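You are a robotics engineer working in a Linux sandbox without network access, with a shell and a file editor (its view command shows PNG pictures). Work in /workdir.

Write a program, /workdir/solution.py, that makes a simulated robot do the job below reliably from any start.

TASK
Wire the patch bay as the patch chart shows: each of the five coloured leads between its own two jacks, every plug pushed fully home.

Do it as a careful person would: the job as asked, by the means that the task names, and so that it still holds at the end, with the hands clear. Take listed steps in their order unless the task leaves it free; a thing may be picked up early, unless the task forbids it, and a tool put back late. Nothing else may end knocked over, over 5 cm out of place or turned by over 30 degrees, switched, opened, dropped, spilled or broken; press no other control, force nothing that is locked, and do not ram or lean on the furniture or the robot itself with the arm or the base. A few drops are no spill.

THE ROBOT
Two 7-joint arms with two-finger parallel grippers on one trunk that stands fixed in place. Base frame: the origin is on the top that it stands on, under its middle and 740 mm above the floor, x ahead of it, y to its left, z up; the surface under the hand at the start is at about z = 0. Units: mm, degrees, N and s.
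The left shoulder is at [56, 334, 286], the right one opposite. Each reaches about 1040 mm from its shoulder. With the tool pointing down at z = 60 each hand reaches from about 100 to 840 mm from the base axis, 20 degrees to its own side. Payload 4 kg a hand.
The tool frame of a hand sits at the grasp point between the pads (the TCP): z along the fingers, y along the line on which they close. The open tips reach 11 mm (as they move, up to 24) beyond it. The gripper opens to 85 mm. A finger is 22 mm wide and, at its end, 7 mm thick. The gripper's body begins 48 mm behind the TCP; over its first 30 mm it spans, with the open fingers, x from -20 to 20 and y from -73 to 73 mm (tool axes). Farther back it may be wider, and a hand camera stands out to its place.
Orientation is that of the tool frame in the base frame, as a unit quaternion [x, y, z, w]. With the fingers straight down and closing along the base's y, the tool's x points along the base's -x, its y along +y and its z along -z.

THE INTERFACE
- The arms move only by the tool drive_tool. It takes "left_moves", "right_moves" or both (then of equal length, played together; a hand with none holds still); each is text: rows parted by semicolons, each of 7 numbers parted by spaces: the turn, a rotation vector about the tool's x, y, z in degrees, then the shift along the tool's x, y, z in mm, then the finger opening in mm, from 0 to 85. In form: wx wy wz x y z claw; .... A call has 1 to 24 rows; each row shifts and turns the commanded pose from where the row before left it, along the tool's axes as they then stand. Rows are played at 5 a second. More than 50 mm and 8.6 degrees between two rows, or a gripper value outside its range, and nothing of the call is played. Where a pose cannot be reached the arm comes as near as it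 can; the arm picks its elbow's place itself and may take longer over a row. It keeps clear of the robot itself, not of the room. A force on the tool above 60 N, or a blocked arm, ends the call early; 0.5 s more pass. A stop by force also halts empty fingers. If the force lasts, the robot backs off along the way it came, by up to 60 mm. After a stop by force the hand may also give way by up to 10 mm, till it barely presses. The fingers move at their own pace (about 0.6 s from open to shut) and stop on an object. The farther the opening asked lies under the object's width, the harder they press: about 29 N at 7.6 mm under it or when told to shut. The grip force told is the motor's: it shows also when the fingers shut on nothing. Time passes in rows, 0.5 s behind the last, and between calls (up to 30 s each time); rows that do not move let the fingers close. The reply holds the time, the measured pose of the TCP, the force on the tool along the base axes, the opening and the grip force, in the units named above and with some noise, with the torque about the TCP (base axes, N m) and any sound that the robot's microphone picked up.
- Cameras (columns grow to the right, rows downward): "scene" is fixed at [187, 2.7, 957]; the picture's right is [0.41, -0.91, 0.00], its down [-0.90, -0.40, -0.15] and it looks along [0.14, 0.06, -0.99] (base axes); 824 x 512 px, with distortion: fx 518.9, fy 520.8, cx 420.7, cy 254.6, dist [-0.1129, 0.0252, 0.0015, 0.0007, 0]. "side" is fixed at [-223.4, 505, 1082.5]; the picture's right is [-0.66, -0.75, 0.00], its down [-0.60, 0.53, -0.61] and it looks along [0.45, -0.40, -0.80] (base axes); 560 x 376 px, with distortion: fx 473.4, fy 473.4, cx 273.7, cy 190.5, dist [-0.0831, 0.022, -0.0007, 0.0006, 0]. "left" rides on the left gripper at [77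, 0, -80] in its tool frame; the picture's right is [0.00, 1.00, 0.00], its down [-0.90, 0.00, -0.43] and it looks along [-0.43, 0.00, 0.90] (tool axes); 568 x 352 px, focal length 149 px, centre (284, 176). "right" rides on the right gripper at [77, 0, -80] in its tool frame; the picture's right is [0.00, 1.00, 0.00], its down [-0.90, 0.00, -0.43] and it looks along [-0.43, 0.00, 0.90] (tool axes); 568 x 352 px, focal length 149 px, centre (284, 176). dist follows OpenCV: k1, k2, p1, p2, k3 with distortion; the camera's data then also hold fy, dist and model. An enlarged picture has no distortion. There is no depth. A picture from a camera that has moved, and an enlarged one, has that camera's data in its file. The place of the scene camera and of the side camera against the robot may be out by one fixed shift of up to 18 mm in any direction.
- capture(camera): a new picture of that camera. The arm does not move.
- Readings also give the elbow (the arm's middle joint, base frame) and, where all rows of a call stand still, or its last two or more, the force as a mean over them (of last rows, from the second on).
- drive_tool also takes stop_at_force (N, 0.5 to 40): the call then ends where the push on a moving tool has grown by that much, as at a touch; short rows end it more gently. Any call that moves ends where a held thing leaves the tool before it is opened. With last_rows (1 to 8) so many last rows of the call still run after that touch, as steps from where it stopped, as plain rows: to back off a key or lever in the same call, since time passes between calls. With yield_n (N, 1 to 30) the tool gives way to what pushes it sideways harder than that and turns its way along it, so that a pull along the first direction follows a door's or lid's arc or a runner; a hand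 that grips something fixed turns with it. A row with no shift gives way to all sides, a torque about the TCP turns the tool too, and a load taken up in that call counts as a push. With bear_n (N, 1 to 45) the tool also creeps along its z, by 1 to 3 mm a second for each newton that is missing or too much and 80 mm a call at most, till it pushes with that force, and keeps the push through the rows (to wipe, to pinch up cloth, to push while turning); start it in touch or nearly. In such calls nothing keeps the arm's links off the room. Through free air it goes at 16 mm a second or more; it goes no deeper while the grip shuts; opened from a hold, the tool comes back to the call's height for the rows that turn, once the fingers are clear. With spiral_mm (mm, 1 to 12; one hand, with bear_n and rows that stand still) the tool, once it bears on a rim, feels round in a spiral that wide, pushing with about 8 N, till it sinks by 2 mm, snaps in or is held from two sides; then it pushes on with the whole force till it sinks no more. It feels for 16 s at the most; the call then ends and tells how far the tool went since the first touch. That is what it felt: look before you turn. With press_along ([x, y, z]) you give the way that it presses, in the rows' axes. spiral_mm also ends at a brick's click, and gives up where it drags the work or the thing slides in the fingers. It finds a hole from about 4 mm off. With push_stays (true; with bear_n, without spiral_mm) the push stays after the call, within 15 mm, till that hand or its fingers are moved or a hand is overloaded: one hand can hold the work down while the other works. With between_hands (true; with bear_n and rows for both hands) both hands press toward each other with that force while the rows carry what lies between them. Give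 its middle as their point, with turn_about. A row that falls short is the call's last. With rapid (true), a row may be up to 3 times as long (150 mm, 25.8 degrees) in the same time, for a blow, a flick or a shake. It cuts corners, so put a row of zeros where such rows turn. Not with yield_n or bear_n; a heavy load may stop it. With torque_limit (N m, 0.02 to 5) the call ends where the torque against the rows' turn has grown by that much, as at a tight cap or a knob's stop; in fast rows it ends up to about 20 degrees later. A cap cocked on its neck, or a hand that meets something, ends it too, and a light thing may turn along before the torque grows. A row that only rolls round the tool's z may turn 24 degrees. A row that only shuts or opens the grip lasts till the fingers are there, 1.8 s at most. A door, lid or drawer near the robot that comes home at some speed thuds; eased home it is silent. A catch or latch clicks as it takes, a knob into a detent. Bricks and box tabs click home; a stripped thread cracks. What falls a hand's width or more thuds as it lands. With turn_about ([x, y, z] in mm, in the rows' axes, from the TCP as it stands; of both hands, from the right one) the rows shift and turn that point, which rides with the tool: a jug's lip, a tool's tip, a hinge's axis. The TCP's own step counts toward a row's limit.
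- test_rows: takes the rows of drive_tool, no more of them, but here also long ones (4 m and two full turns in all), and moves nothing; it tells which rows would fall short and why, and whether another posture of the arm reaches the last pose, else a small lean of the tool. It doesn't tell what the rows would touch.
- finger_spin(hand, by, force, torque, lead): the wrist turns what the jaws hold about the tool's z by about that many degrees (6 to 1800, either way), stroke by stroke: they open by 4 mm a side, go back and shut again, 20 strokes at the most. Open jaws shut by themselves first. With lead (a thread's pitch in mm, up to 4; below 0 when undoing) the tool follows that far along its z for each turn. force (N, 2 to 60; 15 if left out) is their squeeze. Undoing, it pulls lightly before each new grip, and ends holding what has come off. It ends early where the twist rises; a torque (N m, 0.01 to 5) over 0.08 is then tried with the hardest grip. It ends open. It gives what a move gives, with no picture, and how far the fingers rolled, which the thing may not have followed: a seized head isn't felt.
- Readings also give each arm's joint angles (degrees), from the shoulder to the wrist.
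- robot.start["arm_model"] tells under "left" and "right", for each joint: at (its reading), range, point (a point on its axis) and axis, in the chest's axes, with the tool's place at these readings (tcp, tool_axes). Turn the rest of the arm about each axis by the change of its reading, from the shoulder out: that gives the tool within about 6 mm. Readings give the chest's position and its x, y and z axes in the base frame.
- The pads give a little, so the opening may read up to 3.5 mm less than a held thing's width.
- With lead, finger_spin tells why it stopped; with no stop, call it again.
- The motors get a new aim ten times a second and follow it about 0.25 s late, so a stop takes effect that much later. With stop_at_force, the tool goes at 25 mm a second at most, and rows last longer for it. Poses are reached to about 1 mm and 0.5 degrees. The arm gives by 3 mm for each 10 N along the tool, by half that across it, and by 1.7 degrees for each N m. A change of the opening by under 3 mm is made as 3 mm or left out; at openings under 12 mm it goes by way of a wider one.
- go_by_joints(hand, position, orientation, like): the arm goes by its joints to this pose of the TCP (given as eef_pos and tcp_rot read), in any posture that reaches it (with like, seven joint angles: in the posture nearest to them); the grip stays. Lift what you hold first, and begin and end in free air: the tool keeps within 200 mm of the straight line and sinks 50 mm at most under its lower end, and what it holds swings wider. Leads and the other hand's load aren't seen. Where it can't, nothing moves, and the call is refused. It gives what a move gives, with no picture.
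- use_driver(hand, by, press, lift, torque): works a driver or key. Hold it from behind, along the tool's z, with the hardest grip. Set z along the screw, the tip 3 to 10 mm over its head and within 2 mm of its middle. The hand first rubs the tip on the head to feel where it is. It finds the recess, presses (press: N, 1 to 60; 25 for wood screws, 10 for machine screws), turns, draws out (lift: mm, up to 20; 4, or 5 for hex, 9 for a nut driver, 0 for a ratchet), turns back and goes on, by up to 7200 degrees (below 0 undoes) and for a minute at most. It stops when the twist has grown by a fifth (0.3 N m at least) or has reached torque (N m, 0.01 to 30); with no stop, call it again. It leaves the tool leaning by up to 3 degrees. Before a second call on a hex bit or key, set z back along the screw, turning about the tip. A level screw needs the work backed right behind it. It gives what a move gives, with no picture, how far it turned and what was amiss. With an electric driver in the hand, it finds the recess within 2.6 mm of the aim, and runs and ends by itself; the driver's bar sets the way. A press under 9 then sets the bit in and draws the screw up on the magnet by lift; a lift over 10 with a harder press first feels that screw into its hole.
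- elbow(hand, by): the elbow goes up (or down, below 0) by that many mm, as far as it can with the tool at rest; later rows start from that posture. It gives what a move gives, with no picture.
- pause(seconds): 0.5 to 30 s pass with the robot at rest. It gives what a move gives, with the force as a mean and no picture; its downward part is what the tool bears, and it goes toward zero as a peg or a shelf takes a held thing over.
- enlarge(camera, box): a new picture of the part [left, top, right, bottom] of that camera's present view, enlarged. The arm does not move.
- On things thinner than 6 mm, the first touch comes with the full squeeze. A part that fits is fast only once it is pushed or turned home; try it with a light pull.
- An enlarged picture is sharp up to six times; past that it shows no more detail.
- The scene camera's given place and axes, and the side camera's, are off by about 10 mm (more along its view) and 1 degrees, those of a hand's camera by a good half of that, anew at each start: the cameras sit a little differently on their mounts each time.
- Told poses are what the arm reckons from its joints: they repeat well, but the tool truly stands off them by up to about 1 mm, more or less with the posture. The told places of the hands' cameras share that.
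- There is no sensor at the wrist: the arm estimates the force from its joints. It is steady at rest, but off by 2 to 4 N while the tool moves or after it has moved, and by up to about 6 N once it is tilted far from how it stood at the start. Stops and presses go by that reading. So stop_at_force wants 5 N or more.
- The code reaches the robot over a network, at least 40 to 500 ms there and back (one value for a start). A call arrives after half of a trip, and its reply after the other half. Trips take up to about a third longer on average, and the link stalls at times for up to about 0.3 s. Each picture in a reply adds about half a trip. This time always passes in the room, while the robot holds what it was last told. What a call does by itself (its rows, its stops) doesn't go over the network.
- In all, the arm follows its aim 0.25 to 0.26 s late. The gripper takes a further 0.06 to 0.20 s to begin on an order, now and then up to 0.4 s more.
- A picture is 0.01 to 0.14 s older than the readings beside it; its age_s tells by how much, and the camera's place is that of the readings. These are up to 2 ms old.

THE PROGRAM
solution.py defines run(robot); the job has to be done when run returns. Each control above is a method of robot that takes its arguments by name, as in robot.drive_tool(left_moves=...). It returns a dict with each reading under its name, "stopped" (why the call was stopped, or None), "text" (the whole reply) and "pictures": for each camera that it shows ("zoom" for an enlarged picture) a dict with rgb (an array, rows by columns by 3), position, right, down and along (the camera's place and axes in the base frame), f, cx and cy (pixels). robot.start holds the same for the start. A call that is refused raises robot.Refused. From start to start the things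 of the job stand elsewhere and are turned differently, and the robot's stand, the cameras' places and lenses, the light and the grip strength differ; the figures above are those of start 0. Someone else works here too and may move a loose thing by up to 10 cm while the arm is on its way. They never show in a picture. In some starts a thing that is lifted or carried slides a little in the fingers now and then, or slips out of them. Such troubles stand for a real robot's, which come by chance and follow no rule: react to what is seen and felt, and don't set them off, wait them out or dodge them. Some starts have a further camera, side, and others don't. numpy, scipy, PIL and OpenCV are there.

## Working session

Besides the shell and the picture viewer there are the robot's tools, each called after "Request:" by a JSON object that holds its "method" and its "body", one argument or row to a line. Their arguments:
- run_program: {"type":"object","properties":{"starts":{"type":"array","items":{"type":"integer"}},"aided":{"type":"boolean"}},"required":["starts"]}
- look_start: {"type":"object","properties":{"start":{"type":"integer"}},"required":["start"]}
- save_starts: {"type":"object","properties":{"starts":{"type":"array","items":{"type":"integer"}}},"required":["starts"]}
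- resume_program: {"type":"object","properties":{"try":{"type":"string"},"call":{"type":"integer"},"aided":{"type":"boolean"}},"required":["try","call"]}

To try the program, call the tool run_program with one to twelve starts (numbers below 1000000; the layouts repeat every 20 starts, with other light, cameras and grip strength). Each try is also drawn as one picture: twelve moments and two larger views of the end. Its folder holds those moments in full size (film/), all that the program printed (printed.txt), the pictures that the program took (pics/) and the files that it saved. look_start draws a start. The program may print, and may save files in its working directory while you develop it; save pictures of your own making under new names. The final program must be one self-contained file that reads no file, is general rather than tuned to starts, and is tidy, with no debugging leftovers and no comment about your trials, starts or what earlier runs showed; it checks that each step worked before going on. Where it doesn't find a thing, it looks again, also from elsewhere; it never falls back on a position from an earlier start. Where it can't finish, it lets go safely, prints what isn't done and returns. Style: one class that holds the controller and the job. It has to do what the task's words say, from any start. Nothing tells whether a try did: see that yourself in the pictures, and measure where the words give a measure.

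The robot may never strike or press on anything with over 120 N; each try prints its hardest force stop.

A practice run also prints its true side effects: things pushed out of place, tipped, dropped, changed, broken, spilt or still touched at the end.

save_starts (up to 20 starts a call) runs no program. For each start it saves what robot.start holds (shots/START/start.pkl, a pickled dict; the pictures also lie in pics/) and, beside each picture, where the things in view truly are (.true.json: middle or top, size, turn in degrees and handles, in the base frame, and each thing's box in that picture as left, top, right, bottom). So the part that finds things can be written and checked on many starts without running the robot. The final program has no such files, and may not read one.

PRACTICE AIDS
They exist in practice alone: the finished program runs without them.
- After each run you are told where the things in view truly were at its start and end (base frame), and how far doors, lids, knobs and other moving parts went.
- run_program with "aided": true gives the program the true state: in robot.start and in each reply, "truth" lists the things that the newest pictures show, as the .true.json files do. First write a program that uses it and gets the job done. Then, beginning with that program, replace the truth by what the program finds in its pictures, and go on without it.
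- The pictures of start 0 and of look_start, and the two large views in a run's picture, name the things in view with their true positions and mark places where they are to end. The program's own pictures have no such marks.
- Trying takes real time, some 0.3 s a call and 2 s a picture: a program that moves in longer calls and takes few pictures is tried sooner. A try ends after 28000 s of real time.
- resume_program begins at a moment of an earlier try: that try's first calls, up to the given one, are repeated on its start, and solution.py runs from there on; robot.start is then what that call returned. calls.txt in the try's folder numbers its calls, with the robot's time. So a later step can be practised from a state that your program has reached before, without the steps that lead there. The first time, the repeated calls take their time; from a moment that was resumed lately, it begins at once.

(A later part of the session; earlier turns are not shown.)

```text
truly, at the end (base frame, mm): red patch lead middle [389.0, 383.0, 92.0]; red plug middle [350.0, 321.0, 60.0], turned 102.0 degrees; red plug middle [497.0, 391.0, 60.0], turned 178.0 degrees; yellow patch lead middle [365.0, 358.0, 114.0]; yellow plug middle [353.0, 259.0, 61.0], turned 26.0 degrees; yellow plug middle [465.0, 426.0, 60.0], turned -169.0 degrees; blue patch lead middle [488.0, 376.0, 122.0]; blue plug middle [436.0, 400.0, 60.0], turned 172.0 degrees; blue plug middle [440.0, 338.0, 60.0], turned 3.0 degrees; green patch lead middle [449.0, 317.0, 86.0]; green plug middle [408.0, 373.0, 60.0], turned -171.0 degrees; green plug middle [411.0, 312.0, 60.0], turned 32.0 degrees; white patch lead middle [422.0, 305.0, 81.0]; white plug middle [469.0, 364.0, 60.0], turned -127.0 degrees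; white plug middle [321.0, 295.0, 61.0], turned 12.0 degrees
3 err [-1.5  0.4 -1.3]
[247 t649 r1570]   caught angle 45.0 head 27 [ -3.6 -44.9]
[257 t666 r1604]   push [ 0.3 12.1  0. ] 8 head -120 [-0.6 -0.4  1.5 -0.8  0.3] 1.41 tilt 0.8 true 1 dcentre [-0.7 -0.3  2. ]
[268 t686 r1639]   push [-0.7 10.9  0. ] 3 head 60 [0.2 0.2 0.7 0.4 0.2] 1.31 tilt 0.8 true 1 dcentre [-0.9 -0.1  3.4]
[271 t691 r1643] WIRE blue
[271 t691 r1648]  pick right cost 1.6 angle 55.0 roll 0.0 head -79 swing
    !! refused after call 283 go_by_joints it found no way there; nothing moved {'position': [253.28, 351.32, 448.04], 'like': [65.72, 40.3, 7.36, 32.33, -30.7, 83.09, -43.98]}
[288 t751 r1708]  show right first right {'r': (2, 75, 55, ''), 'l': (7, -105, 45, '')} cost 6.2 heads 35/-98 z 165 slant -45 swing 
[295 t763 r1736]   hang  off [14.3 -6.2 21.9] tilt 19 fit 0.77 edges 2.33 [2.33, 2.33, 2.33, 2.33, 2.33, 2.33, 2.33, 2.33] true tilt 19 err [-1.6  1.2  0.5]
[299 t775 r1756]   hang  off [ 0.6 -0.3  0.3] tilt 20 fit 0.82 edges 2.39 [2.39, 2.39, 2.39, 2.39, 2.39, 2.39, 2.39, 2.39] true tilt 19 err [-1.   0.9  0.8]
[301 t785 r1763]   caught angle 45.0 head -98 [ 16.7 -34.8]
[317 t807 r1812]   PUSH FAILED [ 0.2 16.3  0. ] 2 head 60 [ 2.  -0.3 -0.2  1.   0.2] 1.37 tilt 0.3 true 0 dcentre [ 0.7 -0.   1.6]
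[330 t832 r1870]   push [-0.3 13.8  0. ] 2 head 60 [ 0.9 -0.1 -0.6  0.7  0.1] 1.41 tilt 0.8 true 1 dcentre [-0.2 -0.1  1.8]
[341 t851 r1906]   push [ 0.1 14.   0. ] 7 head -105 [ 0.3 -0.   0.5  0.2  0. ] 1.40 tilt 0.2 true 0 dcentre [-0.6  0.3  0.5]
[343 t856 r1913] WIRE yellow
[343 t856 r1916]  pick left cost 1.6 angle 55.0 roll 0.0 head -82 swing
[362 t921 r2003]  show left first left {'l': (6, -120, 55, ''), 'r': (5, 75, 45, '')} cost 2.0 heads -120/41 z 245 slant -45 swing 
[369 t933 r2025]   hang  off [20.7 -3.1  3.2] tilt 2 fit 1.08 edges 2.24 [2.24, 2.24, 2.24, 2.24, 2.24, 2.24, 2.24, 2.24] true tilt 2 err [-0.3  0.  -0.8]
[373 t943 r2044]   hang  off [0.6 0.1 0.1] tilt 3 fit 1.13 edges 2.40 [2.39, 2.4, 2.4, 2.4, 2.4, 2.4, 2.4, 2.4] true tilt 2 err [ 0.2 -0.  -0.7]
[375 t955 r2054]   caught angle 45.0 head 41 [ -0.8 -46.7]
[385 t971 r2086]   push [ 0.  12.5  0. ] 6 head -120 [ 0.   0.4  1.   1.3 -0.1] 1.44 tilt 1.1 true 2 dcentre [-0.8  0.6  1.2]
[398 t994 r2128]   push [ 0.7 11.4  0. ] 5 head 75 [ 1.  -0.5  1.3  0.1  0.3] 1.37 tilt 0.4 true 1 dcentre [ 0.4 -0.2  1.3]
[412 t1021 r2156] inspect 11:-3/0.74 1:-1/0.86 10:0/0.71 0:-3/0.58 8:0/0.94 3:0/0.92 2:0/0.56 7:0/0.55 6:0/0.71 5:-2/0.95   
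[413 t1026 r2159] END seated 10 places 5

start 52: the program ran to its end; ended at 905 s after 326 calls; force stops 0; side effects: none; picture: runs/036_start52/film.png
truly, at the start (base frame, mm): red patch lead middle [380.0, 349.0, 3.0]; red plug middle [258.0, 346.0, 7.0], turned -79.0 degrees; red plug middle [266.0, 307.0, 7.0], turned -79.0 degrees; yellow patch lead middle [251.0, -124.0, 3.0]; yellow plug middle [138.0, -82.0, 7.0], turned -83.0 degrees; yellow plug middle [143.0, -122.0, 7.0], turned -83.0 degrees; blue patch lead middle [280.0, -283.0, 3.0]; blue plug middle [177.0, -219.0, 7.0], turned -112.0 degrees; blue plug middle [162.0, -256.0, 7.0], turned -112.0 degrees; green patch lead middle [434.0, 95.0, 3.0]; green plug middle [394.0, -20.0, 7.0], turned -10.0 degrees; green plug middle [434.0, -27.0, 7.0], turned -10.0 degrees; white patch lead middle [290.0, 221.0, 3.0]; white plug middle [172.0, 253.0, 7.0], turned -96.0 degrees; white plug middle [168.0, 213.0, 7.0], turned -96.0 degrees; patch chart middle [598.0, -30.0, 133.0], turned -96.0 degrees
truly, at the end (base frame, mm): red patch lead middle [223.0, 70.0, 122.0]; red plug middle [247.0, -20.0, 60.0], turned -57.0 degrees; red plug middle [290.0, 137.0, 60.0], turned 148.0 degrees; yellow patch lead middle [233.0, 26.0, 105.0]; yellow plug middle [296.0, -58.0, 60.0], turned -87.0 degrees; yellow plug middle [242.0, 136.0, 60.0], turned 147.0 degrees; blue patch lead middle [225.0, 43.0, 90.0]; blue plug middle [292.0, 59.0, 60.0], turned 82.0 degrees; blue plug middle [243.0, 97.0, 60.0], turned -133.0 degrees; green patch lead middle [222.0, 20.0, 86.0]; green plug middle [293.0, 20.0, 60.0], turned 49.0 degrees; green plug middle [244.0, 58.0, 60.0], turned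 177.0 degrees; white patch lead middle [220.0, 26.0, 99.0]; white plug middle [248.0, -60.0, 60.0], turned 31.0 degrees; white plug middle [291.0, 98.0, 60.0], turned -124.0 degrees
0.1]
[179 t516 r1308]   hang  off [-0.2  0.1 -0.5] tilt 4 fit 0.45 edges 2.07 [1.39, 1.46, 1.46, 1.55, 2.07, 2.07, 2.07, 2.07] true tilt 3 err [-1.1  0.4 -0.3]
[181 t528 r1316]   caught angle 45.0 head 131 [ -2.  -41.6]
[191 t545 r1346]   push [ 0.1 11.   0. ] 11 head 30 [ 1.  -0.6  1.1  0.3 -0.4] 1.56 tilt 0.6 true 1 dcentre [ 0.4 -0.4  0.8]
[201 t565 r1376]   push [-0.  14.5  0. ] 1 head 135 [-0.  -0.5 -0.1 -0.2 -0.4] 1.37 tilt 0.5 true 0 dcentre [-0.4 -0.7  1.1]
[203 t570 r1379] WIRE yellow
[203 t570 r1382]  pick left cost 2.5 angle 66.0 roll 0.0 head -85 
[218 t620 r1446]  show left first left {'l': (6, 150, 66, ''), 'r': (5, 45, 45, '')} cost 1.4 heads 150/46 z 165 slant -45 swing 
[225 t634 r1488]   hang  off [-16.4 -33.8  17.3] tilt 22 fit 1.08 edges 2.37 [2.37, 2.37, 2.37, 2.37, 2.37, 2.37, 2.37, 2.37] true tilt 24 err [-1.1  0.8 -0.9]
[229 t646 r1523]   hang  off [-0.3 -0.1 -0.6] tilt 24 fit 1.12 edges 2.61 [2.61, 2.61, 2.61, 2.61, 2.61, 2.61, 2.61, 2.61] true tilt 24 err [-0.8  0.9 -1.4]
[231 t658 r1531]   caught angle 45.0 head 47 [ -8.3 -29. ]
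[241 t675 r1564]   push [-0.1 13.5  0. ] 6 head 150 [-2.7 -0.7  1.8  1.6  0. ] 1.21 tilt 1.4 true 3 dcentre [-1.  -0.3  2. ]
[251 t695 r1601]   push [-0.2 10.5  0. ] 5 head 45 [ 1.  -1.4  0.1  1.9 -0.3] 1.61 tilt 1.9 true 2 dcentre [ 0.  -1.6  0.9]
[253 t699 r1604] WIRE red
[254 t707 r1617]  pick left cost 1.2 angle 55.0 roll 0.0 head -81 swing
    !! refused after call 267 go_by_joints it found no way there; nothing moved {'position': [233.64, 68.5, 544.2], 'like': [-72.73, 13.78, -105.87, 81.47, -31.74, 96.5, -100.55]}
[270 t770 r1700]  show left first left {'l': (0, 150, 55, ''), 'r': (10, -90, 35, '')} cost 5.1 heads 150/-37 z 245 slant -45 swing 
[279 t792 r1732]   hang  off [13.8  7.3  9.8] tilt 3 fit 1.06 edges 2.53 [2.53, 2.53, 2.53, 2.53, 2.53, 2.53, 2.53, 2.53] true tilt 3 err [-0.6 -0.8 -1.2]
[283 t802 r1761]   hang  off [-0.4 -0.2 -0.1] tilt 3 fit 1.04 edges 2.50 [2.5, 2.5, 2.5, 2.5, 2.5, 2.5, 2.5, 2.5] true tilt 3 err [-0.9 -1.  -1.3]
[285 t815 r1767]   caught angle 35.0 head -57 [  1.3 -38.3]
[295 t832 r1796]   push [-0.4 12.6  0. ] 0 head 150 [-2.  -0.7  1.1  0.8  0. ] 1.25 tilt 0.9 true 2 dcentre [-1.2 -0.5  1.9]
[305 t852 r1840]   push [-1.1 12.4  0. ] 10 head -90 [0.6 0.6 0.3 1.4 0.2] 1.53 tilt 1.5 true 0 dcentre [0.6 1.3 1.5]
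[321 t897 r1891] inspect 3:0/0.80 8:0/0.54 7:0/0.59 2:0/0.80 11:-3/0.61 1:-2/0.70 6:0/0.76 5:-1/0.82 0:0/0.83 10:0/0.85   
[324 t905 r1896] END seated 10 places 5

start 53: the program ran to its end; ended at 1062 s after 451 calls; force stops 0; side effects: none; picture: runs/036_start53/film.png
truly, at the start (base frame, mm): red patch lead middle [520.0, 455.0, 3.0]; red plug middle [450.0, 553.0, 7.0], turned -140.0 degrees; red plug middle [419.0, 527.0, 7.0], turned -140.0 degrees; yellow patch lead middle [237.0, 192.0, 3.0]; yellow plug middle [209.0, 310.0, 7.0], turned -158.0 degrees; yellow plug middle [172.0, 295.0, 7.0], turned -158.0 degrees; blue patch lead middle [204.0, -1.0, 3.0]; blue plug middle [164.0, 114.0, 7.0], turned -151.0 degrees; blue plug middle [129.0, 95.0, 7.0], turned -152.0 degrees; green patch lead middle [514.0, 168.0, 3.0]; green plug middle [408.0, 108.0, 7.0], turned -51.0 degrees; green plug middle [433.0, 77.0, 7.0], turned -51.0 degrees; white patch lead middle [574.0, 352.0, 3.0]; white plug middle [487.0, 438.0, 7.0], turned -126.0 degrees; white plug middle [464.0, 406.0, 7.0], turned -126.0 degrees; patch chart middle [628.0, 80.0, 133.0], turned -136.0 degrees
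truly, at the end (base frame, mm): red patch lead middle [406.0, 234.0, 94.0]; red plug middle [462.0, 305.0, 60.0], turned -173.0 degrees; red plug middle [320.0, 226.0, 60.0], turned 87.0 degrees; yellow patch lead middle [351.0, 277.0, 130.0]; yellow plug middle [428.0, 339.0, 60.0], turned -172.0 degrees; yellow plug middle [327.0, 165.0, 60.0], turned -172.0 degrees; blue patch lead middle [356.0, 288.0, 76.0]; blue plug middle [401.0, 310.0, 60.0], turned 25.0 degrees; blue plug middle [408.0, 249.0, 60.0], turned 99.0 degrees; green patch lead middle [316.0, 254.0, 105.0]; green plug middle [381.0, 221.0, 61.0], turned 33.0 degrees; green plug middle [374.0, 283.0, 60.0], turned -167.0 degrees; white patch lead middle [325.0, 250.0, 113.0]; white plug middle [435.0, 277.0, 60.0], turned 147.0 degrees; white plug middle [292.0, 198.0, 60.0], turned -41.0 degrees
 pick left cost 0.8 angle 45.0 roll 0.0 head -100 swing
[304 t739 r1868]  show left first left {'l': (0, -135, 45, ''), 'r': (10, 105, 35, '')} cost 4.8 heads -135/33 z 165 slant -45  
[312 t752 r1895]   hang  off [13.2 10.9  2.7] tilt 8 fit 1.07 edges 2.15 [2.15, 2.15, 2.15, 2.15, 2.15, 2.15, 2.15, 2.15] true tilt 8 err [ 0.5  1.2 -1.2]
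[316 t762 r1913]   hang  off [-1.5 -0.2 -1.2] tilt 8 fit 1.12 edges 2.31 [2.31, 2.31, 2.31, 2.31, 2.31, 2.31, 2.31, 2.31] true tilt 8 err [-0.8  1.1 -2.4]
[318 t774 r1923]   caught angle 35.0 head 13 [ -7.1 -31.7]
[328 t788 r1955]   push [-0.3  8.8  0. ] 0 head -135 [ 0.9  0.3 -0.5  7.1  0.6] 1.23 tilt 7.1 true 6 dcentre [ 0.4  0.3 -0.8]
[342 t810 r2013]   push [-0.  15.1  0. ] 10 head 105 [-0.1  0.8 -1.8  1.2 -0. ] 1.34 tilt 0.1 true 1 dcentre [0.8 0.8 2. ]
[345 t816 r2024] WIRE yellow
[345 t816 r2028]  pick right cost 1.6 angle 55.0 roll 0.0 head -117 swing
[374 t884 r2163]   WORK FREE True (array([137., -67.]), np.False_) calls 18 [ 326.4 -159.8  267.7]
[379 t907 r2200]  show right first right {'r': (5, 60, 45, 'anew'), 'l': (6, -135, 45, '')} cost 6.5 heads 60/-132 z 165 slant -45 swing 
[386 t919 r2220]   hang  off [24.4 19.8  1.4] tilt 29 fit 0.96 edges 2.27 [2.27, 2.27, 2.27, 2.27, 2.27, 2.27, 2.27, 2.27] true tilt 30 err [ 0.2 -0.5  0.7]
[390 t928 r2240]   hang  off [-0.4  0.1 -0.2] tilt 29 fit 1.00 edges 2.34 [2.34, 2.34, 2.34, 2.34, 2.34, 2.34, 2.34, 2.34] true tilt 30 err [-0.1 -0.4  0.5]
[392 t941 r2248]   caught angle 45.0 head -132 [ 19.6 -41.2]
[395 t946 r2255]   HAND OVER
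[401 t959 r2278]  show left first left {'l': (6, -120, 45, ''), 'r': (5, 60, 45, '')} cost 0.6 heads -120/33 z 245 slant -45  
[409 t974 r2302]   hang  off [ -2.8 -59.6  20.4] tilt 21 fit 1.11 edges 2.36 [2.36, 2.36, 2.36, 2.36, 2.36, 2.36, 2.36, 2.36] true tilt 22 err [ 2.3  1.2 -1. ]
[413 t983 r2315]   hang  off [-0.4 -0.4 -0. ] tilt 22 fit 1.13 edges 2.30 [2.3, 2.3, 2.3, 2.3, 2.3, 2.3, 2.3, 2.3] true tilt 22 err [ 2.3 -0.  -0.9]
[415 t992 r2322]   caught angle 45.0 head 33 [  6.7 -25.3]
[420 t996 r2336]   BAY True [-4.2 12.2 -3.5] 0.47
[424 t1007 r2353]   push [ 0.3 11.7  0. ] 6 head -120 [0.5 0.2 1.3 0.8 0.2] 1.25 tilt 0.7 true 0 dcentre [ 0.1 -0.1  0. ]
[436 t1030 r2392]   push [-0.1 11.1  0. ] 5 head 45 [ 0.3  0.1  0.6  1.1 -0.3] 1.53 tilt 1.1 true 1 dcentre [1.8 0.2 0.5]
[448 t1055 r2418] inspect 7:0/0.75 2:0/0.83 8:0/0.48 3:0/0.69 1:-1/0.76 11:-3/0.89 0:0/0.85 10:0/0.90 6:0/0.84 5:0/0.94   
[451 t1062 r2424] END seated 10 places 5

start 54: the program ran to its end; ended at 1012 s after 345 calls; force stops 0; side effects: none; picture: runs/036_start54/film.png
truly, at the start (base frame, mm): red patch lead middle [360.0, 321.0, 3.0]; red plug middle [239.0, 337.0, 7.0], turned -88.0 degrees; red plug middle [241.0, 297.0, 7.0], turned -88.0 degrees; yellow patch lead middle [363.0, -154.0, 3.0]; yellow plug middle [242.0, -139.0, 7.0], turned -88.0 degrees; yellow plug middle [243.0, -179.0, 7.0], turned -88.0 degrees; blue patch lead middle [366.0, -239.0, 3.0]; blue plug middle [246.0, -223.0, 7.0], turned -88.0 degrees; blue plug middle [247.0, -263.0, 7.0], turned -88.0 degrees; green patch lead middle [446.0, 89.0, 3.0]; green plug middle [407.0, -26.0, 7.0], turned -9.0 degrees; green plug middle [446.0, -33.0, 7.0], turned -9.0 degrees; white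 patch lead middle [350.0, 257.0, 3.0]; white plug middle [228.0, 255.0, 7.0], turned -80.0 degrees; white plug middle [235.0, 216.0, 7.0], turned -80.0 degrees; patch chart middle [584.0, -17.0, 133.0], turned -93.0 degrees
truly, at the end (base frame, mm): red patch lead middle [221.0, 54.0, 118.0]; red plug middle [229.0, -19.0, 60.0], turned -99.0 degrees; red plug middle [255.0, 142.0, 60.0], turned 160.0 degrees; yellow patch lead middle [281.0, 55.0, 89.0]; yellow plug middle [208.0, 135.0, 60.0], turned -160.0 degrees; yellow plug middle [282.0, -51.0, 60.0], turned 23.0 degrees; blue patch lead middle [223.0, 129.0, 94.0]; blue plug middle [213.0, 97.0, 60.0], turned 22.0 degrees; blue plug middle [266.0, 65.0, 60.0], turned -173.0 degrees; green patch lead middle [193.0, 10.0, 135.0]; green plug middle [271.0, 26.0, 60.0], turned 110.0 degrees; green plug middle [218.0, 58.0, 60.0], turned -130.0 degrees; white patch lead middle [236.0, 18.0, 165.0]; white plug middle [260.0, 103.0, 60.0], turned 109.0 degrees; white plug middle [234.0, -58.0, 60.0], turned -95.0 degrees
left first left {'l': (0, 135, 45, ''), 'r': (10, 15, 35, '')} cost 5.0 heads 135/12 z 165 slant -45 swing 
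[230 t697 r1642]   hang  off [ 36.  -74.1 -59.8] tilt 45 fit 0.20 edges 1.55 [1.47, 1.47, 1.49, 1.51, 1.52, 1.52, 1.53, 1.55] true tilt 12 err [138.4 -71.8 -64.9]
[234 t711 r1667]   hang NONE off [-2.6 23.6 -6.1] tilt 19 fit 0.02 edges 1.12 [1.04, 1.06, 1.09, 1.11, 1.11, 1.11, 1.11, 1.12] true tilt 12 err [139.5 -45.4 -73.3]
[235 t720 r1672]   CATCH FAILED [(227, 40, 303, ''), (229, 40, 302, ''), (231, 40, 118, ''), (233, 40, 136, ''), (235, 40, 302, '')]
[238 t731 r1690]  show left first left {'l': (0, 150, 45, ''), 'r': (10, 30, 35, '')} cost 3.9 heads 150/40 z 165 slant -45  
[246 t748 r1720]   hang  off [-22.2 -20.3   0.4] tilt 4 fit 1.04 edges 2.35 [2.35, 2.35, 2.35, 2.35, 2.35, 2.35, 2.35, 2.35] true tilt 4 err [ 1.1 -0.5  0.5]
[250 t759 r1748]   hang  off [-1.3 -0.1 -0.6] tilt 4 fit 1.11 edges 2.40 [2.39, 2.39, 2.4, 2.4, 2.4, 2.4, 2.4, 2.4] true tilt 4 err [-0.3 -1.  -0.1]
[252 t772 r1755]   caught angle 35.0 head 40 [ -0.9 -31.6]
[262 t790 r1785]   push [ 0.2 14.9  0. ] 0 head 150 [0.8 0.9 1.  0.6 0.8] 1.22 tilt 0.9 true 1 dcentre [-0.1  0.8 -0.1]
[272 t811 r1824]   push [-0.4 16.5  0. ] 10 head 30 [-0.4  0.8  0.1  1.3  0.2] 1.40 tilt 1.8 true 1 dcentre [-0.3  0.6  0.6]
[274 t816 r1835] WIRE white
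[275 t824 r1842]  pick left cost 0.8 angle 45.0 roll 0.0 head -87 swing
    !! refused after call 287 go_by_joints it found no way there; nothing moved {'position': [277.65, 137.82, 511.42], 'like': [-45.37, 22.18, -94.75, 71.1, -6.21, 107.09, 13.37]}
[292 t883 r1913]  show left first right {'r': (11, 15, 45, ''), 'l': (1, 105, 45, '')} cost 4.5 heads 125/15 z 251 slant -45 swing 
[299 t898 r1936]   hang  off [-21.9 -10.4   9.1] tilt 4 fit 0.91 edges 2.49 [2.49, 2.49, 2.49, 2.49, 2.49, 2.49, 2.49, 2.49] true tilt 3 err [ 0.9 -0.4  0.3]
[303 t910 r1960]   hang  off [-0.1 -0.3  0.1] tilt 3 fit 1.14 edges 2.62 [2.62, 2.62, 2.62, 2.62, 2.62, 2.62, 2.62, 2.62] true tilt 3 err [ 0.9 -0.7  0.4]
[305 t923 r1969]   caught angle 45.0 head 15 [  2.9 -46.7]
[315 t941 r2001]   push [ 0.1 20.7  0. ] 11 head 15 [-0.8  0.6  0.1 -0.4  0.2] 1.37 tilt 0.5 true 0 dcentre [ 0.8  1.3 -0.4]
[325 t962 r2044]   push [-0.  14.2  0. ] 1 head 105 [ 2.1  0.5  0.3  1.9 -0.5] 1.28 tilt 1.9 true 2 dcentre [ 0.1  0.3 -0.8]
[340 t999 r2088] inspect 7:0/0.68 2:0/0.69 8:0/0.68 3:0/0.80 5:0/0.72 6:0/0.73 0:0/0.82 10:0/0.79 11:0/0.43 1:0/0.32   
[344 t1012 r2098] END seated 10 places 5

start 55: the program ran to its end; ended at 993 s after 393 calls; force stops 0; side effects: none; picture: runs/036_start55/film.png
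truly, at the start (base frame, mm): red patch lead middle [526.0, 452.0, 3.0]; red plug middle [436.0, 529.0, 7.0], turned -129.0 degrees; red plug middle [411.0, 498.0, 7.0], turned -129.0 degrees; yellow patch lead middle [352.0, 9.0, 3.0]; yellow plug middle [271.0, 101.0, 7.0], turned -129.0 degrees; yellow plug middle [246.0, 70.0, 7.0], turned -129.0 degrees; blue patch lead middle [176.0, 18.0, 3.0]; blue plug middle [137.0, 133.0, 7.0], turned -151.0 degrees; blue plug middle [102.0, 114.0, 7.0], turned -152.0 degrees; green patch lead middle [527.0, 195.0, 5.0]; green plug middle [431.0, 123.0, 7.0], turned -42.0 degrees; green plug middle [457.0, 93.0, 7.0], turned -43.0 degrees; white patch lead middle [538.0, 319.0, 5.0]; white plug middle [499.0, 436.0, 7.0], turned -153.0 degrees; white plug middle [469.0, 417.0, 7.0], turned -154.0 degrees; patch chart middle [607.0, 12.0, 133.0], turned -134.0 degrees
truly, at the end (base frame, mm): red patch lead middle [387.0, 258.0, 94.0]; red plug middle [433.0, 337.0, 60.0], turned -150.0 degrees; red plug middle [304.0, 237.0, 60.0], turned 94.0 degrees; yellow patch lead middle [355.0, 278.0, 162.0]; yellow plug middle [394.0, 365.0, 60.0], turned -86.0 degrees; yellow plug middle [321.0, 178.0, 60.0], turned 19.0 degrees; blue patch lead middle [325.0, 285.0, 134.0]; blue plug middle [388.0, 274.0, 60.0], turned 72.0 degrees; blue plug middle [371.0, 333.0, 60.0], turned 180.0 degrees; green patch lead middle [365.0, 260.0, 172.0]; green plug middle [366.0, 242.0, 61.0], turned 169.0 degrees; green plug middle [349.0, 301.0, 60.0], turned 8.0 degrees; white patch lead middle [375.0, 222.0, 81.0]; white plug middle [410.0, 306.0, 60.0], turned 167.0 degrees; white plug middle [281.0, 206.0, 60.0], turned -19.0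 degrees
, '')} cost 2.8 heads 35/-111 z 245 slant -45 swing 
[250 t652 r1559]   hang  off [23.4  2.9 12.6] tilt 4 fit 0.60 edges 2.22 [2.22, 2.22, 2.22, 2.22, 2.22, 2.22, 2.22, 2.22] true tilt 3 err [-0.7 -0.2 -3.4]
[254 t662 r1583]   hang  off [-1.5  0.1 -0.4] tilt 3 fit 0.77 edges 2.27 [2.27, 2.27, 2.27, 2.27, 2.27, 2.27, 2.27, 2.27] true tilt 3 err [-2.1 -0.  -3.8]
[256 t675 r1593]   caught angle 45.0 head -111 [ -3.2 -47.3]
[269 t693 r1631]   PUSH FAILED [ 0.1 13.9  0. ] 2 head 75 [ 0.5 -1.1  0.9 -0.5 -0.2] 1.41 tilt 0.5 true 1 dcentre [-0.  -1.1  0.4]
[272 t696 r1643]   LINE UP FAILED 2 [ 358.2  272.7 -124.2] [21.0, -1.08, 0.28] [-3.8 -0.1 -3.1  0.2 -1.9] 1.24 tilt 1.9 true 1 dcentre [0.5 0.4 0.1] 13.9
[272 t696 r1643]   HAND OVER
[279 t714 r1666]  show left first left {'l': (7, -135, 45, ''), 'r': (2, 90, 45, '')} cost 1.4 heads -135/54 z 245 slant -45  
[288 t734 r1703]   hang  off [  4.6 -15.5  30.9] tilt 35 fit 0.33 edges 1.76 [1.76, 1.76, 1.76, 1.76, 1.76, 1.76, 1.76, 1.76] true tilt 36 err [-0.1 -0.6 -1.3]
[292 t746 r1728]   hang  off [ 0.3 -0.1  0.8] tilt 36 fit 0.83 edges 2.39 [2.39, 2.39, 2.39, 2.39, 2.39, 2.39, 2.39, 2.39] true tilt 36 err [ 0.1 -0.6 -0.4]
[294 t759 r1736]   caught angle 35.0 head 14 [-19.  -65.2]
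[304 t776 r1767]   push [ 0.6 21.4  0. ] 7 head -135 [ 0.4 -1.2 -1.1  1.4  0.2] 1.31 tilt 1.1 true 0 dcentre [ 1.4 -0.7  2.1]
[319 t799 r1813]   push [-0.6 15.9  0. ] 2 head 90 [-1.2 -0.6  0.4 -1.3 -0.1] 1.20 tilt 0.2 true 0 dcentre [ 0.4 -0.5  0.2]
[322 t804 r1825] WIRE yellow
[322 t804 r1826]  pick right cost 1.6 angle 55.0 roll 0.0 head -93 swing
[339 t862 r1893]  show right first right {'r': (5, 60, 55, ''), 'l': (6, -135, 45, '')} cost 1.4 heads 60/-138 z 165 slant -45 swing 
[346 t874 r1920]   hang  off [-8.9 30.2 12.2] tilt 2 fit 1.03 edges 2.20 [2.2, 2.2, 2.2, 2.2, 2.2, 2.2, 2.2, 2.2] true tilt 3 err [-4.1  0.4 -4.8]
[350 t885 r1938]   hang  off [ 3.3 -0.4  1.2] tilt 3 fit 1.09 edges 2.31 [2.31, 2.31, 2.31, 2.31, 2.31, 2.31, 2.31, 2.31] true tilt 3 err [-1.1 -0.  -3.6]
[352 t896 r1948]   caught angle 45.0 head -137 [ -1.7 -45.5]
[362 t911 r1981]   push [ 0.5 12.3  0. ] 5 head 60 [ 0.1 -1.   0.6 -0.5 -0.3] 1.23 tilt 1.0 true 1 dcentre [-0.3 -0.2  0.7]
[374 t932 r2018]   push [ 0.3 19.2  0. ] 6 head -135 [ 0.4 -0.9 -0.3 -0.5  0.3] 1.32 tilt 0.9 true 2 dcentre [ 1.4 -0.2  2.5]
[390 t984 r2071] inspect 1:0/0.60 11:0/0.73 0:0/0.72 10:0/0.69 8:0/0.73 3:0/0.69 7:0/0.68 2:0/0.77 5:0/0.81 6:0/0.87   
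[393 t993 r2078] END seated 10 places 6

start 56: the program ran to its end; ended at 1174 s after 433 calls; force stops 0; side effects: none; picture: runs/036_start56/film.png
truly, at the start (base frame, mm): red patch lead middle [402.0, 354.0, 3.0]; red plug middle [280.0, 361.0, 7.0], turned -84.0 degrees; red plug middle [285.0, 321.0, 7.0], turned -84.0 degrees; yellow patch lead middle [233.0, -109.0, 3.0]; yellow plug middle [111.0, -107.0, 7.0], turned -81.0 degrees; yellow plug middle [117.0, -147.0, 7.0], turned -82.0 degrees; blue patch lead middle [416.0, -313.0, 3.0]; blue plug middle [328.0, -229.0, 7.0], turned -125.0 degrees; blue plug middle [306.0, -261.0, 7.0], turned -125.0 degrees; green patch lead middle [453.0, 53.0, 3.0]; green plug middle [388.0, -47.0, 7.0], turned -30.0 degrees; green plug middle [423.0, -67.0, 7.0], turned -30.0 degrees; white patch lead middle [426.0, 237.0, 3.0]; white plug middle [324.0, 282.0, 7.0], turned -83.0 degrees; white plug middle [329.0, 242.0, 7.0], turned -83.0 degrees; patch chart middle [585.0, 111.0, 133.0], turned -89.0 degrees
truly, at the end (base frame, mm): red patch lead middle [248.0, 108.0, 132.0]; red plug middle [268.0, 18.0, 60.0], turned -41.0 degrees; red plug middle [314.0, 175.0, 60.0], turned 147.0 degrees; yellow patch lead middle [248.0, 82.0, 118.0]; yellow plug middle [266.0, 174.0, 60.0], turned 179.0 degrees; yellow plug middle [317.0, -20.0, 60.0], turned -131.0 degrees; blue patch lead middle [311.0, 178.0, 108.0]; blue plug middle [267.0, 135.0, 60.0], turned -121.0 degrees; blue plug middle [315.0, 97.0, 60.0], turned 43.0 degrees; green patch lead middle [263.0, 31.0, 90.0]; green plug middle [316.0, 58.0, 60.0], turned 119.0 degrees; green plug middle [267.0, 96.0, 60.0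], turned -65.0 degrees; white patch lead middle [260.0, 71.0, 102.0]; white plug middle [269.0, -21.0, 60.0], turned -46.0 degrees; white plug middle [315.0, 136.0, 60.0], turned 147.0 degrees
heads 150/45 z 165 slant -45  
[306 t854 r1877]   hang  off [-34.4 -24.7 -66.3] tilt 6 fit 0.13 edges 1.38 [1.26, 1.26, 1.29, 1.29, 1.3, 1.31, 1.35, 1.38] true tilt 17 err [-11.7 -15.  -93.2]
[310 t867 r1895]   hang NONE off [-40.3   4.  -27.6] tilt 4 fit 0.10 edges 1.52 [1.06, 1.06, 1.07, 1.11, 1.13, 1.16, 1.23, 1.52] true tilt 17 err [ -51.5  -25.4 -119.8]
[311 t876 r1901]   CATCH FAILED [(303, 40, 284, ''), (305, 40, 285, ''), (307, 40, 176, ''), (309, 40, 184, ''), (311, 40, 286, '')]
[313 t884 r1913]  show left first left {'l': (6, 150, 45, ''), 'r': (5, 15, 45, '')} cost 1.0 heads 150/18 z 245 slant -45  
[320 t898 r1948]   hang  off [-22.8  -2.1  25.6] tilt 13 fit 1.09 edges 2.28 [2.28, 2.28, 2.28, 2.28, 2.28, 2.28, 2.28, 2.28] true tilt 17 err [ 3.5 -1.4 -0.1]
[324 t909 r1966]   hang  off [-3.1  0.2 -1.2] tilt 17 fit 1.13 edges 2.27 [2.27, 2.27, 2.27, 2.27, 2.27, 2.27, 2.27, 2.27] true tilt 17 err [ 1.3 -1.2 -1.1]
[326 t918 r1973]   caught angle 45.0 head 18 [  6.2 -34. ]
[333 t925 r1995]   BAY True [15.9 -0.9  7.4] 0.31
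[337 t938 r2022]   push [ 0.3 18.2  0. ] 6 head 135 [-0.7  0.8 -0.  -0.2 -0.4] 1.63 tilt 0.8 true 1 dcentre [-0.3  0.6 -0.5]
[347 t957 r2065]   push [-0.3 14.4  0. ] 5 head 15 [ 0.2  0.9  0.2  5.  -0. ] 1.42 tilt 4.7 true 5 dcentre [1.5 0.4 0.4]
[349 t962 r2072] WIRE red
[350 t970 r2081]  pick left cost 1.2 angle 55.0 roll 0.0 head -92 swing
[365 t1034 r2168]  show left first left {'l': (0, 150, 55, ''), 'r': (10, -105, 35, '')} cost 5.5 heads 150/-44 z 245 slant -45 swing 
[375 t1056 r2198]   hang  off [11.4 13.8  7.7] tilt 2 fit 1.05 edges 2.46 [2.46, 2.46, 2.46, 2.46, 2.46, 2.46, 2.46, 2.46] true tilt 3 err [-0.1  0.5 -2.3]
[379 t1067 r2217]   hang  off [ 1.8 -0.2  1.1] tilt 3 fit 1.10 edges 2.37 [2.36, 2.36, 2.36, 2.36, 2.36, 2.37, 2.37, 2.37] true tilt 3 err [ 1.6  0.3 -1.1]
[381 t1080 r2226]   caught angle 35.0 head -64 [  0.7 -37.5]
[391 t1096 r2260]   push [-0.1 15.9  0. ] 0 head 150 [-0.2  1.1  1.5 -0.7 -0.5] 1.40 tilt 1.3 true 0 dcentre [-0.9  0.5  0.9]
[398 t1108 r2293]   BAY True [ 5.4 38.6 -8.9] 0.37
[408 t1125 r2332]   PUSH FAILED [ 1.5 34.3  0. ] 10 head -90 [-0.2 -1.   1.4  0.  -0.2] 1.24 tilt 0.7 true 1 dcentre [ 0.7 -0.8  1. ]
[419 t1148 r2388]   push [-0.5 13.1  0. ] 10 head -90 [-0.5 -0.7  0.9 -0.2 -0.5] 1.48 tilt 0.6 true 1 dcentre [ 0.6 -0.9  1.1]
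[429 t1166 r2414] inspect 2:0/0.88 7:-1/0.77 8:0/0.82 3:0/0.94 1:-2/0.81 11:-3/0.86 6:0/0.70 5:0/0.90 0:0/0.86 10:0/0.66   
[432 t1174 r2420] END seated 10 places 5

start 57: the program ran to its end; ended at 1018 s after 441 calls; force stops 0; side effects: none; picture: runs/036_start57/film.png
truly, at the start (base frame, mm): red patch lead middle [386.0, 382.0, 3.0]; red plug middle [264.0, 387.0, 7.0], turned -83.0 degrees; red plug middle [269.0, 347.0, 7.0], turned -83.0 degrees; yellow patch lead middle [212.0, 72.0, 3.0]; yellow plug middle [100.0, 22.0, 7.0], turned -59.0 degrees; yellow plug middle [124.0, -11.0, 7.0], turned -56.0 degrees; blue patch lead middle [274.0, -134.0, 3.0]; blue plug middle [154.0, -155.0, 7.0], turned -71.0 degrees; blue plug middle [168.0, -192.0, 7.0], turned -71.0 degrees; green patch lead middle [359.0, 103.0, 3.0]; green plug middle [370.0, -18.0, 7.0], turned 15.0 degrees; green plug middle [409.0, -8.0, 7.0], turned 15.0 degrees; white patch lead middle [202.0, 137.0, 4.0]; white plug middle [87.0, 179.0, 7.0], turned -101.0 degrees; white plug middle [79.0, 139.0, 7.0], turned -100.0 degrees; patch chart middle [543.0, 148.0, 133.0], turned -89.0 degrees
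truly, at the end (base frame, mm): red patch lead middle [313.0, 90.0, 128.0]; red plug middle [287.0, 190.0, 60.0], turned 151.0 degrees; red plug middle [248.0, 32.0, 60.0], turned -111.0 degrees; yellow patch lead middle [147.0, 67.0, 4.0]; yellow plug middle [55.0, -13.0, 7.0], turned -41.0 degrees; yellow plug middle [88.0, -41.0, 7.0], turned -39.0 degrees; blue patch lead middle [220.0, 95.0, 102.0]; blue plug middle [291.0, 112.0, 60.0], turned -10.0 degrees; blue plug middle [242.0, 148.0, 60.0], turned 140.0 degrees; green patch lead middle [295.0, 137.0, 83.0]; green plug middle [244.0, 110.0, 60.0], turned -146.0 degrees; green plug middle [294.0, 73.0, 60.0], turned 32.0 degrees; white patch lead middle [270.0, 85.0, 132.0]; white plug middle [289.0, 151.0, 60.0], turned -78.0 degrees; white plug middle [250.0, -7.0, 60.0], turned 0.0 degrees; patch bay middle [269.0, 91.0, 27.0], turned -87.0 degrees
3] survey right [ 42. 130.]  r[-294,20,7,-85,1] r[-254,23,8,-85,3]
[296 t728 r1747] survey right [   2. -150.]  r[-296,20,7,-85,1] r[-256,23,8,-85,3] y[114,-181,8,-41,-2]
[301 t738 r1760] survey right [ 114. -180.]  r[-296,21,7,-85,1] r[-256,23,8,-85,3] y[115,-180,7,-42,1]
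[301 t738 r1762]  NO PICK [array([ 92.5, -34. ,   7.3, 231. ,   1. ])]
[301 t738 r1762] WIRE red
[303 t750 r1772]  pick left cost 1.5 angle 55.0 roll 0.0 head -85 swing
[318 t808 r1845]  show left first left {'l': (0, 150, 55, ''), 'r': (10, -90, 35, '')} cost 4.9 heads 150/-38 z 245 slant -45 swing 
[327 t826 r1876]   hang  off [ 18.1 -12.6   9.3] tilt 2 fit 1.06 edges 2.25 [2.25, 2.25, 2.25, 2.25, 2.25, 2.25, 2.25, 2.25] true tilt 3 err [ 1.3 -0.4 -0.7]
[331 t837 r1894]   hang  off [ 0.1 -0.4  0.2] tilt 3 fit 1.13 edges 2.33 [2.33, 2.33, 2.33, 2.33, 2.33, 2.33, 2.33, 2.33] true tilt 3 err [ 1.3 -0.8 -0.4]
[333 t849 r1902]   caught angle 35.0 head -38 [ -1.7 -36.6]
[344 t865 r1935]   push [-0.7 23.9  0. ] 0 head 150 [ 1.1  0.8  1.5  2.1 -0.1] 1.36 tilt 2.3 true 2 dcentre [0.8 1.3 0.1]
[354 t886 r1975]   push [ 0.2 16.   0. ] 10 head -90 [-0.5 -0.2  1.1  1.6 -0.2] 1.35 tilt 1.1 true 0 dcentre [ 0.3 -0.4 -0.8]
[364 t903 r2003] inspect 3:0/0.51 8:0/0.65 7:0/0.53 2:0/0.47 1:0/0.45 11:-3/0.94 0:0/0.27 10:0/0.60   
[364 t903 r2003] WIRE yellow
[369 t911 r2010] survey right [225. -40.]  
[375 t918 r2020] survey right [-224.  -40.]  
[380 t924 r2029] survey right [ 40. 130.]  y[85,-214,7,-45,-1] y[115,-183,7,-42,0]
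[380 t924 r2030]  NO PICK [array([ 58.4,  -4.5,   7.3, 228.4,  -0.9]), array([ 90.4, -32.2,   7.1, 230.7,  -0.4])]
[380 t924 r2030] WIRE yellow
[385 t933 r2039] survey right [224. -40.]  
[391 t941 r2049] survey right [-225.  -39.]  
[396 t947 r2057] survey right [ 41. 130.]  
[401 t955 r2067] survey right [  -1. -149.]  y[115,-181,7,-41,0]
[406 t962 r2079] survey right [ 114. -181.]  y[114,-180,8,-42,3]
[406 t962 r2080]  NO PICK [array([ 93.1, -34.2,   7.8, 231.4,   2.6])]
[406 t962 r2080] WIRE yellow
[411 t971 r2089] survey right [226. -40.]  
[417 t977 r2098] survey right [-223.  -40.]  
[423 t984 r2108] survey right [ 42. 130.]  
[428 t993 r2120] survey right [   1. -149.]  y[116,-180,7,-41,0]
[433 t1003 r2130] survey right [ 115. -181.]  y[115,-180,8,-41,3]
[433 t1003 r2131]  NO PICK [array([ 92.6, -34.3,   7.8, 231.9,   2.5])]
[441 t1017 r2150] inspect 3:0/0.50 8:0/0.64 7:0/0.49 2:0/0.50 1:0/0.46 11:-3/0.96 0:0/0.30 10:0/0.60   
DEV CAP
[441 t1017 r2150] END seated 8 places 11
```

```bash
cd /workdir; grep -vE "   hang  off|survey (left|right) \[[^]]*\]  $" runs/036_start43/printed.txt | cut -c1-220 | head -90
```

```text
[16 t45 r83] calib left True res 0.52 [3.05, 4.58, 1.04, -0.01, 0.01, -0.49] [239.6  43.  -82.7]
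[39 t106 r156] calib right True res 0.23 [2.7, -3.0, -5.65, 0.15, 0.24, -0.36] [237.3  42.3 -82.7]
[46 t116 r223] survey right [223. -37.]  g[52,168,8,-18,2] g[39,130,7,-18,2] b[261,-122,7,-106,0] b[223,-111,7,-106,1] y[218,-7,7,-99,0] y[179,-1,7,-99,0]
[51 t134 r269] survey right [-225.  -40.]  g[56,165,8,-19,2] g[43,128,7,-19,2] b[262,-127,7,-107,0] b[224,-116,7,-107,1] w[-216,-1,7,-91,1] w[-176,-2,8,-90,3] r[-288,55,8,-91,2] r[-248,54,7,-91,0] y[220,-12,7,-100,0] y[1
[51 t134 r859] order y0.1 b1.2 w1.9 r3.7 g4.4
[51 t134 r859] WIRE yellow
[52 t166 r873]  pick right cost 1.6 angle 55.0 roll 0.0 head -100 
[66 t214 r936]  show right first right {'r': (5, 15, 55, ''), 'l': (6, 120, 45, '')} cost 1.6 heads 15/125 z 165 slant -45 swing 
[81 t251 r989]   caught angle 45.0 head 146 [ -1.6 -47.4]
[91 t265 r1016]   push [-0.2 11.4  0. ] 5 head 15 [ 0.5  1.1  1.2  1.4 -0.6] 1.34 tilt 1.6 true 1 dcentre [1.  1.2 1.4]
[101 t284 r1045]   push [-0.5 14.3  0. ] 6 head 120 [ 0.3  1.  -0.   0.3 -0.2] 1.58 tilt 0.6 true 0 dcentre [ 0.5  0.7 -0.8]
[103 t288 r1049] WIRE blue
[103 t288 r1050]  pick left cost 2.1 angle 66.0 roll 0.0 head -106 
[119 t341 r1132]  show left first right {'r': (7, 45, 45, ''), 'l': (2, 135, 66, '')} cost 5.1 heads 153/45 z 183 slant -10 swing 
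[132 t382 r1193]   caught angle 45.0 head 45 [  5.3 -18.8]
    !! call 136 stopped in row 5 (left hand): the held thing left the tool; the commanded pose is now the measured one
    !! call 137 heard: thud, thud
[139 t399 r1221] WIRE blue
[144 t405 r1244] survey left [223. -40.]  g[54,165,8,-18,2] g[41,127,7,-18,2] w[-217,-3,7,-91,1] w[-177,-4,8,-90,3] r[-289,52,8,-90,2] r[-250,52,7,-91,0]
[151 t420 r1265] survey left [-224.  -41.]  g[56,164,8,-18,2] g[43,126,7,-18,2] w[-176,-2,7,-90,-2] w[-216,-1,7,-90,-1] r[-289,54,7,-91,1] r[-249,53,7,-91,0]
[156 t431 r1284] survey left [ 39. 128.]  g[53,167,8,-18,2] g[40,129,8,-18,4] w[-177,-3,7,-90,-2] w[-217,-2,7,-90,-1] r[-290,53,7,-91,1] r[-250,52,7,-91,0]
[161 t443 r1311] survey left [   0. -150.]  g[40,130,7,-20,1] g[53,169,8,-18,2] w[-177,-1,7,-90,1] w[-217,-1,7,-90,-1] r[-290,55,7,-91,1] r[-250,54,7,-91,0]
[166 t458 r1330] survey left [-0. -0.]  g[53,168,7,-20,0] g[40,130,7,-19,0] w[-176,-2,9,-94,-6] w[-217,-1,7,-90,-1] r[-290,54,7,-91,1] r[-250,54,7,-91,0]
[171 t472 r1361] survey left [-190.  109.]  g[53,168,7,-20,0] g[40,130,7,-19,0] w[-177,-2,7,-91,-1] w[-217,-1,7,-92,-1] r[-249,54,8,-91,-4] r[-289,54,8,-92,-4]
[177 t485 r1386] survey left [230. 109.]  g[54,168,8,-19,3] g[42,130,8,-18,4] w[-177,-1,7,-91,-1] w[-217,0,7,-92,-1] r[-249,55,8,-92,-4] r[-289,55,8,-92,-4]
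[184 t501 r1422] survey left [-178. -172.]  g[53,168,8,-18,3] g[41,130,8,-18,4] w[-216,-2,7,-90,1] w[-176,-2,7,-90,1] r[-289,52,7,-91,1] r[-249,52,7,-91,1]
[189 t515 r1456] survey left [ 180. -170.]  g[54,169,8,-18,3] g[42,131,8,-18,4] w[-217,1,7,-91,1] w[-177,0,7,-91,1] r[-289,55,7,-91,1] r[-249,55,7,-91,1]
[195 t527 r1466] survey left [380. -30.]  g[54,168,8,-18,3] g[42,131,8,-18,4] w[-217,0,7,-91,1] w[-177,-1,7,-91,1] r[-289,54,7,-91,1] r[-249,54,7,-91,1]
[200 t538 r1488] survey left [-380.  -31.]  g[54,168,8,-18,3] g[42,131,8,-18,4] w[-178,-2,7,-92,1] w[-218,-1,8,-89,-3] r[-250,53,7,-90,1] r[-290,54,7,-91,2]
[207 t549 r1499] survey left [   1. -281.]  g[54,168,8,-18,3] g[42,130,8,-18,4] w[-178,-2,7,-92,1] w[-218,-1,8,-89,-3] r[-250,53,7,-90,1] r[-290,54,7,-91,2]
[207 t549 r1499]  NO PICK []
[207 t549 r1499] WIRE blue
[212 t556 r1506] survey left [224. -40.]  g[53,168,8,-18,3] g[41,130,8,-18,4] w[-178,-1,7,-92,1] w[-218,0,8,-89,-3] r[-250,54,7,-90,1] r[-290,55,7,-91,2]
[217 t562 r1523] survey left [-224.  -41.]  g[42,130,7,-18,0] g[55,168,8,-18,3] w[-175,-2,8,-91,2] w[-215,-2,8,-90,2] r[-288,53,7,-90,1] r[-248,53,8,-90,2]
[223 t574 r1544] survey left [ 40. 129.]  g[41,129,8,-19,3] g[54,167,8,-18,3] w[-177,-3,8,-91,2] w[-217,-2,8,-90,2] r[-289,53,7,-91,1] r[-249,53,8,-90,2]
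[228 t586 r1560] survey left [   0. -150.]  g[41,130,8,-19,3] g[54,168,8,-18,3] w[-176,-2,8,-91,2] w[-216,-1,8,-90,2] r[-289,54,7,-90,1] r[-249,53,8,-90,2]
[233 t596 r1583] survey left [-0. -0.]  g[54,167,9,-20,5] g[41,130,8,-19,5] w[-216,-1,8,-93,-4] w[-177,-2,7,-92,-2] r[-289,54,8,-87,5] r[-249,53,8,-88,4]
[238 t610 r1608] survey left [-190.  110.]  g[40,131,7,-18,1] g[52,169,8,-17,-3] w[-177,-2,7,-91,1] w[-217,-1,7,-91,0] r[-249,54,8,-91,-3] r[-289,54,8,-92,-4]
[244 t623 r1623] survey left [229. 110.]  g[53,168,7,-18,1] g[40,130,8,-18,2] w[-178,-2,7,-91,1] w[-217,-1,7,-91,0] r[-250,54,8,-91,-3] r[-290,54,8,-92,-4]
[249 t632 r1647] survey left [-179. -172.]  g[53,167,7,-18,1] g[41,129,8,-18,2] w[-217,-2,7,-91,0] w[-177,-3,7,-91,0] r[-250,52,7,-91,0] r[-289,53,7,-91,0]
[256 t648 r1665] survey left [ 179. -170.]  g[53,168,7,-18,1] g[41,130,8,-18,2] w[-217,0,7,-91,0] w[-178,-1,7,-91,0] r[-250,54,7,-91,0] r[-290,55,7,-91,0]
[262 t656 r1676] survey left [379. -31.]  g[53,168,7,-18,1] g[41,130,8,-18,2] w[-218,0,7,-91,0] w[-178,-1,7,-91,0] r[-250,55,7,-91,0] r[-290,55,7,-92,0]
[269 t669 r1697] survey left [-381.  -29.]  g[53,168,7,-18,1] g[41,130,8,-18,2] w[-178,-1,7,-92,0] w[-218,0,8,-90,-2] r[-251,54,8,-91,2] r[-290,55,7,-91,1]
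[276 t680 r1707] survey left [   0. -280.]  g[53,169,7,-18,1] g[41,131,8,-18,2] w[-178,-2,7,-92,0] w[-217,-1,8,-90,-2] r[-250,53,8,-91,2] r[-290,54,7,-91,1]
[276 t680 r1707]  NO PICK []
[276 t680 r1707] WIRE white
[276 t680 r1708]  pick left cost 0.5 angle 45.0 roll 0.0 head -90 swing
    !! refused after call 289 go_by_joints it found no way there; nothing moved {'position': [345.93, 14.01, 538.0], 'like': [-8.01, 25.71, -51.43, 56.17, -25.9, 103.61, -99.26]}
[292 t736 r1777]  show left first left {'l': (1, 135, 45, ''), 'r': (11, 15, 45, '')} cost 3.8 heads 135/13 z 245 slant -45 swing 
[305 t768 r1827]   caught angle 45.0 head 13 [  2.3 -45.8]
[318 t786 r1859]   PUSH FAILED [-4.2 20.   0. ] 1 head 135 [1.  0.9 0.3 0.  0.2] 1.85 tilt 0.6 true 1 dcentre [ 1.4  1.2 -0.8]
[321 t790 r1868]   LINE UP FAILED 1 [240.1  43.9 -82.7] [84.0, -0.97, 0.06] [-4.2  1.2 -5.1  0.7  0.6] 1.68 tilt 0.8 true 1 dcentre [ 0.7  0.8 -0.1] 14.0
[321 t790 r1868]   HAND OVER
[326 t805 r1893]  show right first right {'r': (1, 30, 45, ''), 'l': (11, -135, 35, '')} cost 3.5 heads 30/-180 z 245 slant -45  
[340 t840 r1950]   caught angle 35.0 head 160 [-20.  -38.8]
[350 t856 r1985]   push [-0.2 13.1  0. ] 1 head 30 [-0.1  1.  -0.7 -0.2 -0.3] 1.46 tilt 0.3 true 1 dcentre [0.3 1.6 1.3]
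[371 t887 r2045]   ENTER MISSED [-2.  -0.4 -0.9] 11 [238.3  43.6 -82.2] [19.0, -0.97, 0.11] [-0.3  1.3  1.3 -0.3 -0.6] 1.71 tilt 0.3 true 0 dcentre [ 0.8  1.5 -0.4]
[385 t910 r2094]   push [-0.1 16.   0. ] 11 head 150 [ 0.1  1.1  1.4  0.6 -0.8] 1.67 tilt 0.7 true 0 dcentre [ 1.1  1.7 -0.4]
[387 t915 r2101] WIRE red
[387 t915 r2104]  pick left cost 1.5 angle 45.0 roll 0.0 head -91 swing
[400 t949 r2141]   LIFT True [ 199.4  338.1  359.5 -174.    -0.    45.5] None [2.2, 0.0, -0.4] 14.0
[403 t958 r2156]  show left first left {'l': (10, 135, 45, ''), 'r': (0, 90, 45, '')} cost 4.2 heads 135/12 z 245 slant -45 swing 
[416 t993 r2200]   caught angle 45.0 head 12 [ -1.1 -47.8]
[426 t1007 r2226]   push [-0.5 12.1  0. ] 10 head 135 [ 0.9  0.9  1.3  0.9 -0.5] 1.61 tilt 1.0 true 1 dcentre [ 0.7  1.1 -0.4]
[436 t1028 r2259]   push [0.1 9.5 0. ] 0 head 75 [-1.3  0.7  0.5 -0.4 -0.5] 1.47 tilt 0.7 true 1 dcentre [0.9 1.  1.4]
[438 t1032 r2263] WIRE green
[439 t1040 r2271]  pick left cost 0.7 angle 45.0 roll 0.0 head -18 swing
[455 t1095 r2342]  show left first left {'l': (3, 120, 45, ''), 'r': (8, -60, 35, '')} cost 5.5 heads 120/-15 z 245 slant -45 swing 
[468 t1127 r2385]   caught angle 35.0 head 5 [  1.3 -31.3]
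[478 t1143 r2413]   push [-0.4 13.3  0. ] 3 head 120 [ 0.1  1.2  0.2 -0.  -0.4] 1.55 tilt 0.5 true 0 dcentre [ 1.4  0.8 -0.5]
[488 t1164 r2452]   push [ 0.  14.8  0. ] 8 head 45 [-1.   1.   0.1  0.5  0.3] 1.40 tilt 0.5 true 0 dcentre [0.3 0.9 2. ]
[499 t1185 r2482] inspect 5:0/0.57 6:0/1.00 1:0/0.83 11:0/0.66 10:0/0.98 0:0/0.78 3:0/0.89 8:0/0.86   
[499 t1185 r2482] WIRE blue
[552 t1250 r2548] survey right [380. -29.]  b[501,-238,9,116,8]
[558 t1259 r2557] survey right [ 501. -238.]  b[503,-239,9,115,6] b[554,-270,8,146,-2]
[558 t1259 r2558]  pick right cost 0.0 angle 45.0 roll 0.0 head 146 
    !! call 569 heard: thud, thud
[570 t1297 r2604]   LAID DOWN [ 567.7 -279.2  473.6]
[570 t1297 r2604] WIRE blue
[609 t1346 r2652]   BAY True [ 0.8 -4.4  0. ] 0.46
[631 t1376 r2677]   BAY True [1.3 4.3 0.3] 0.34
[637 t1382 r2683]  NO PICK []
[637 t1382 r2683] WIRE blue
[698 t1457 r2757]   BAY True [2.7 4.6 0.1] 0.38
[704 t1463 r2763]  NO PICK []
[718 t1502 r2793] inspect 5:0/0.71 6:0/1.02 1:-1/0.82 11:-2/0.65 10:0/1.00 0:0/0.86 3:0/0.82 8:0/0.85   
DEV CAP
[718 t1502 r2793] END seated 8 places 11
```

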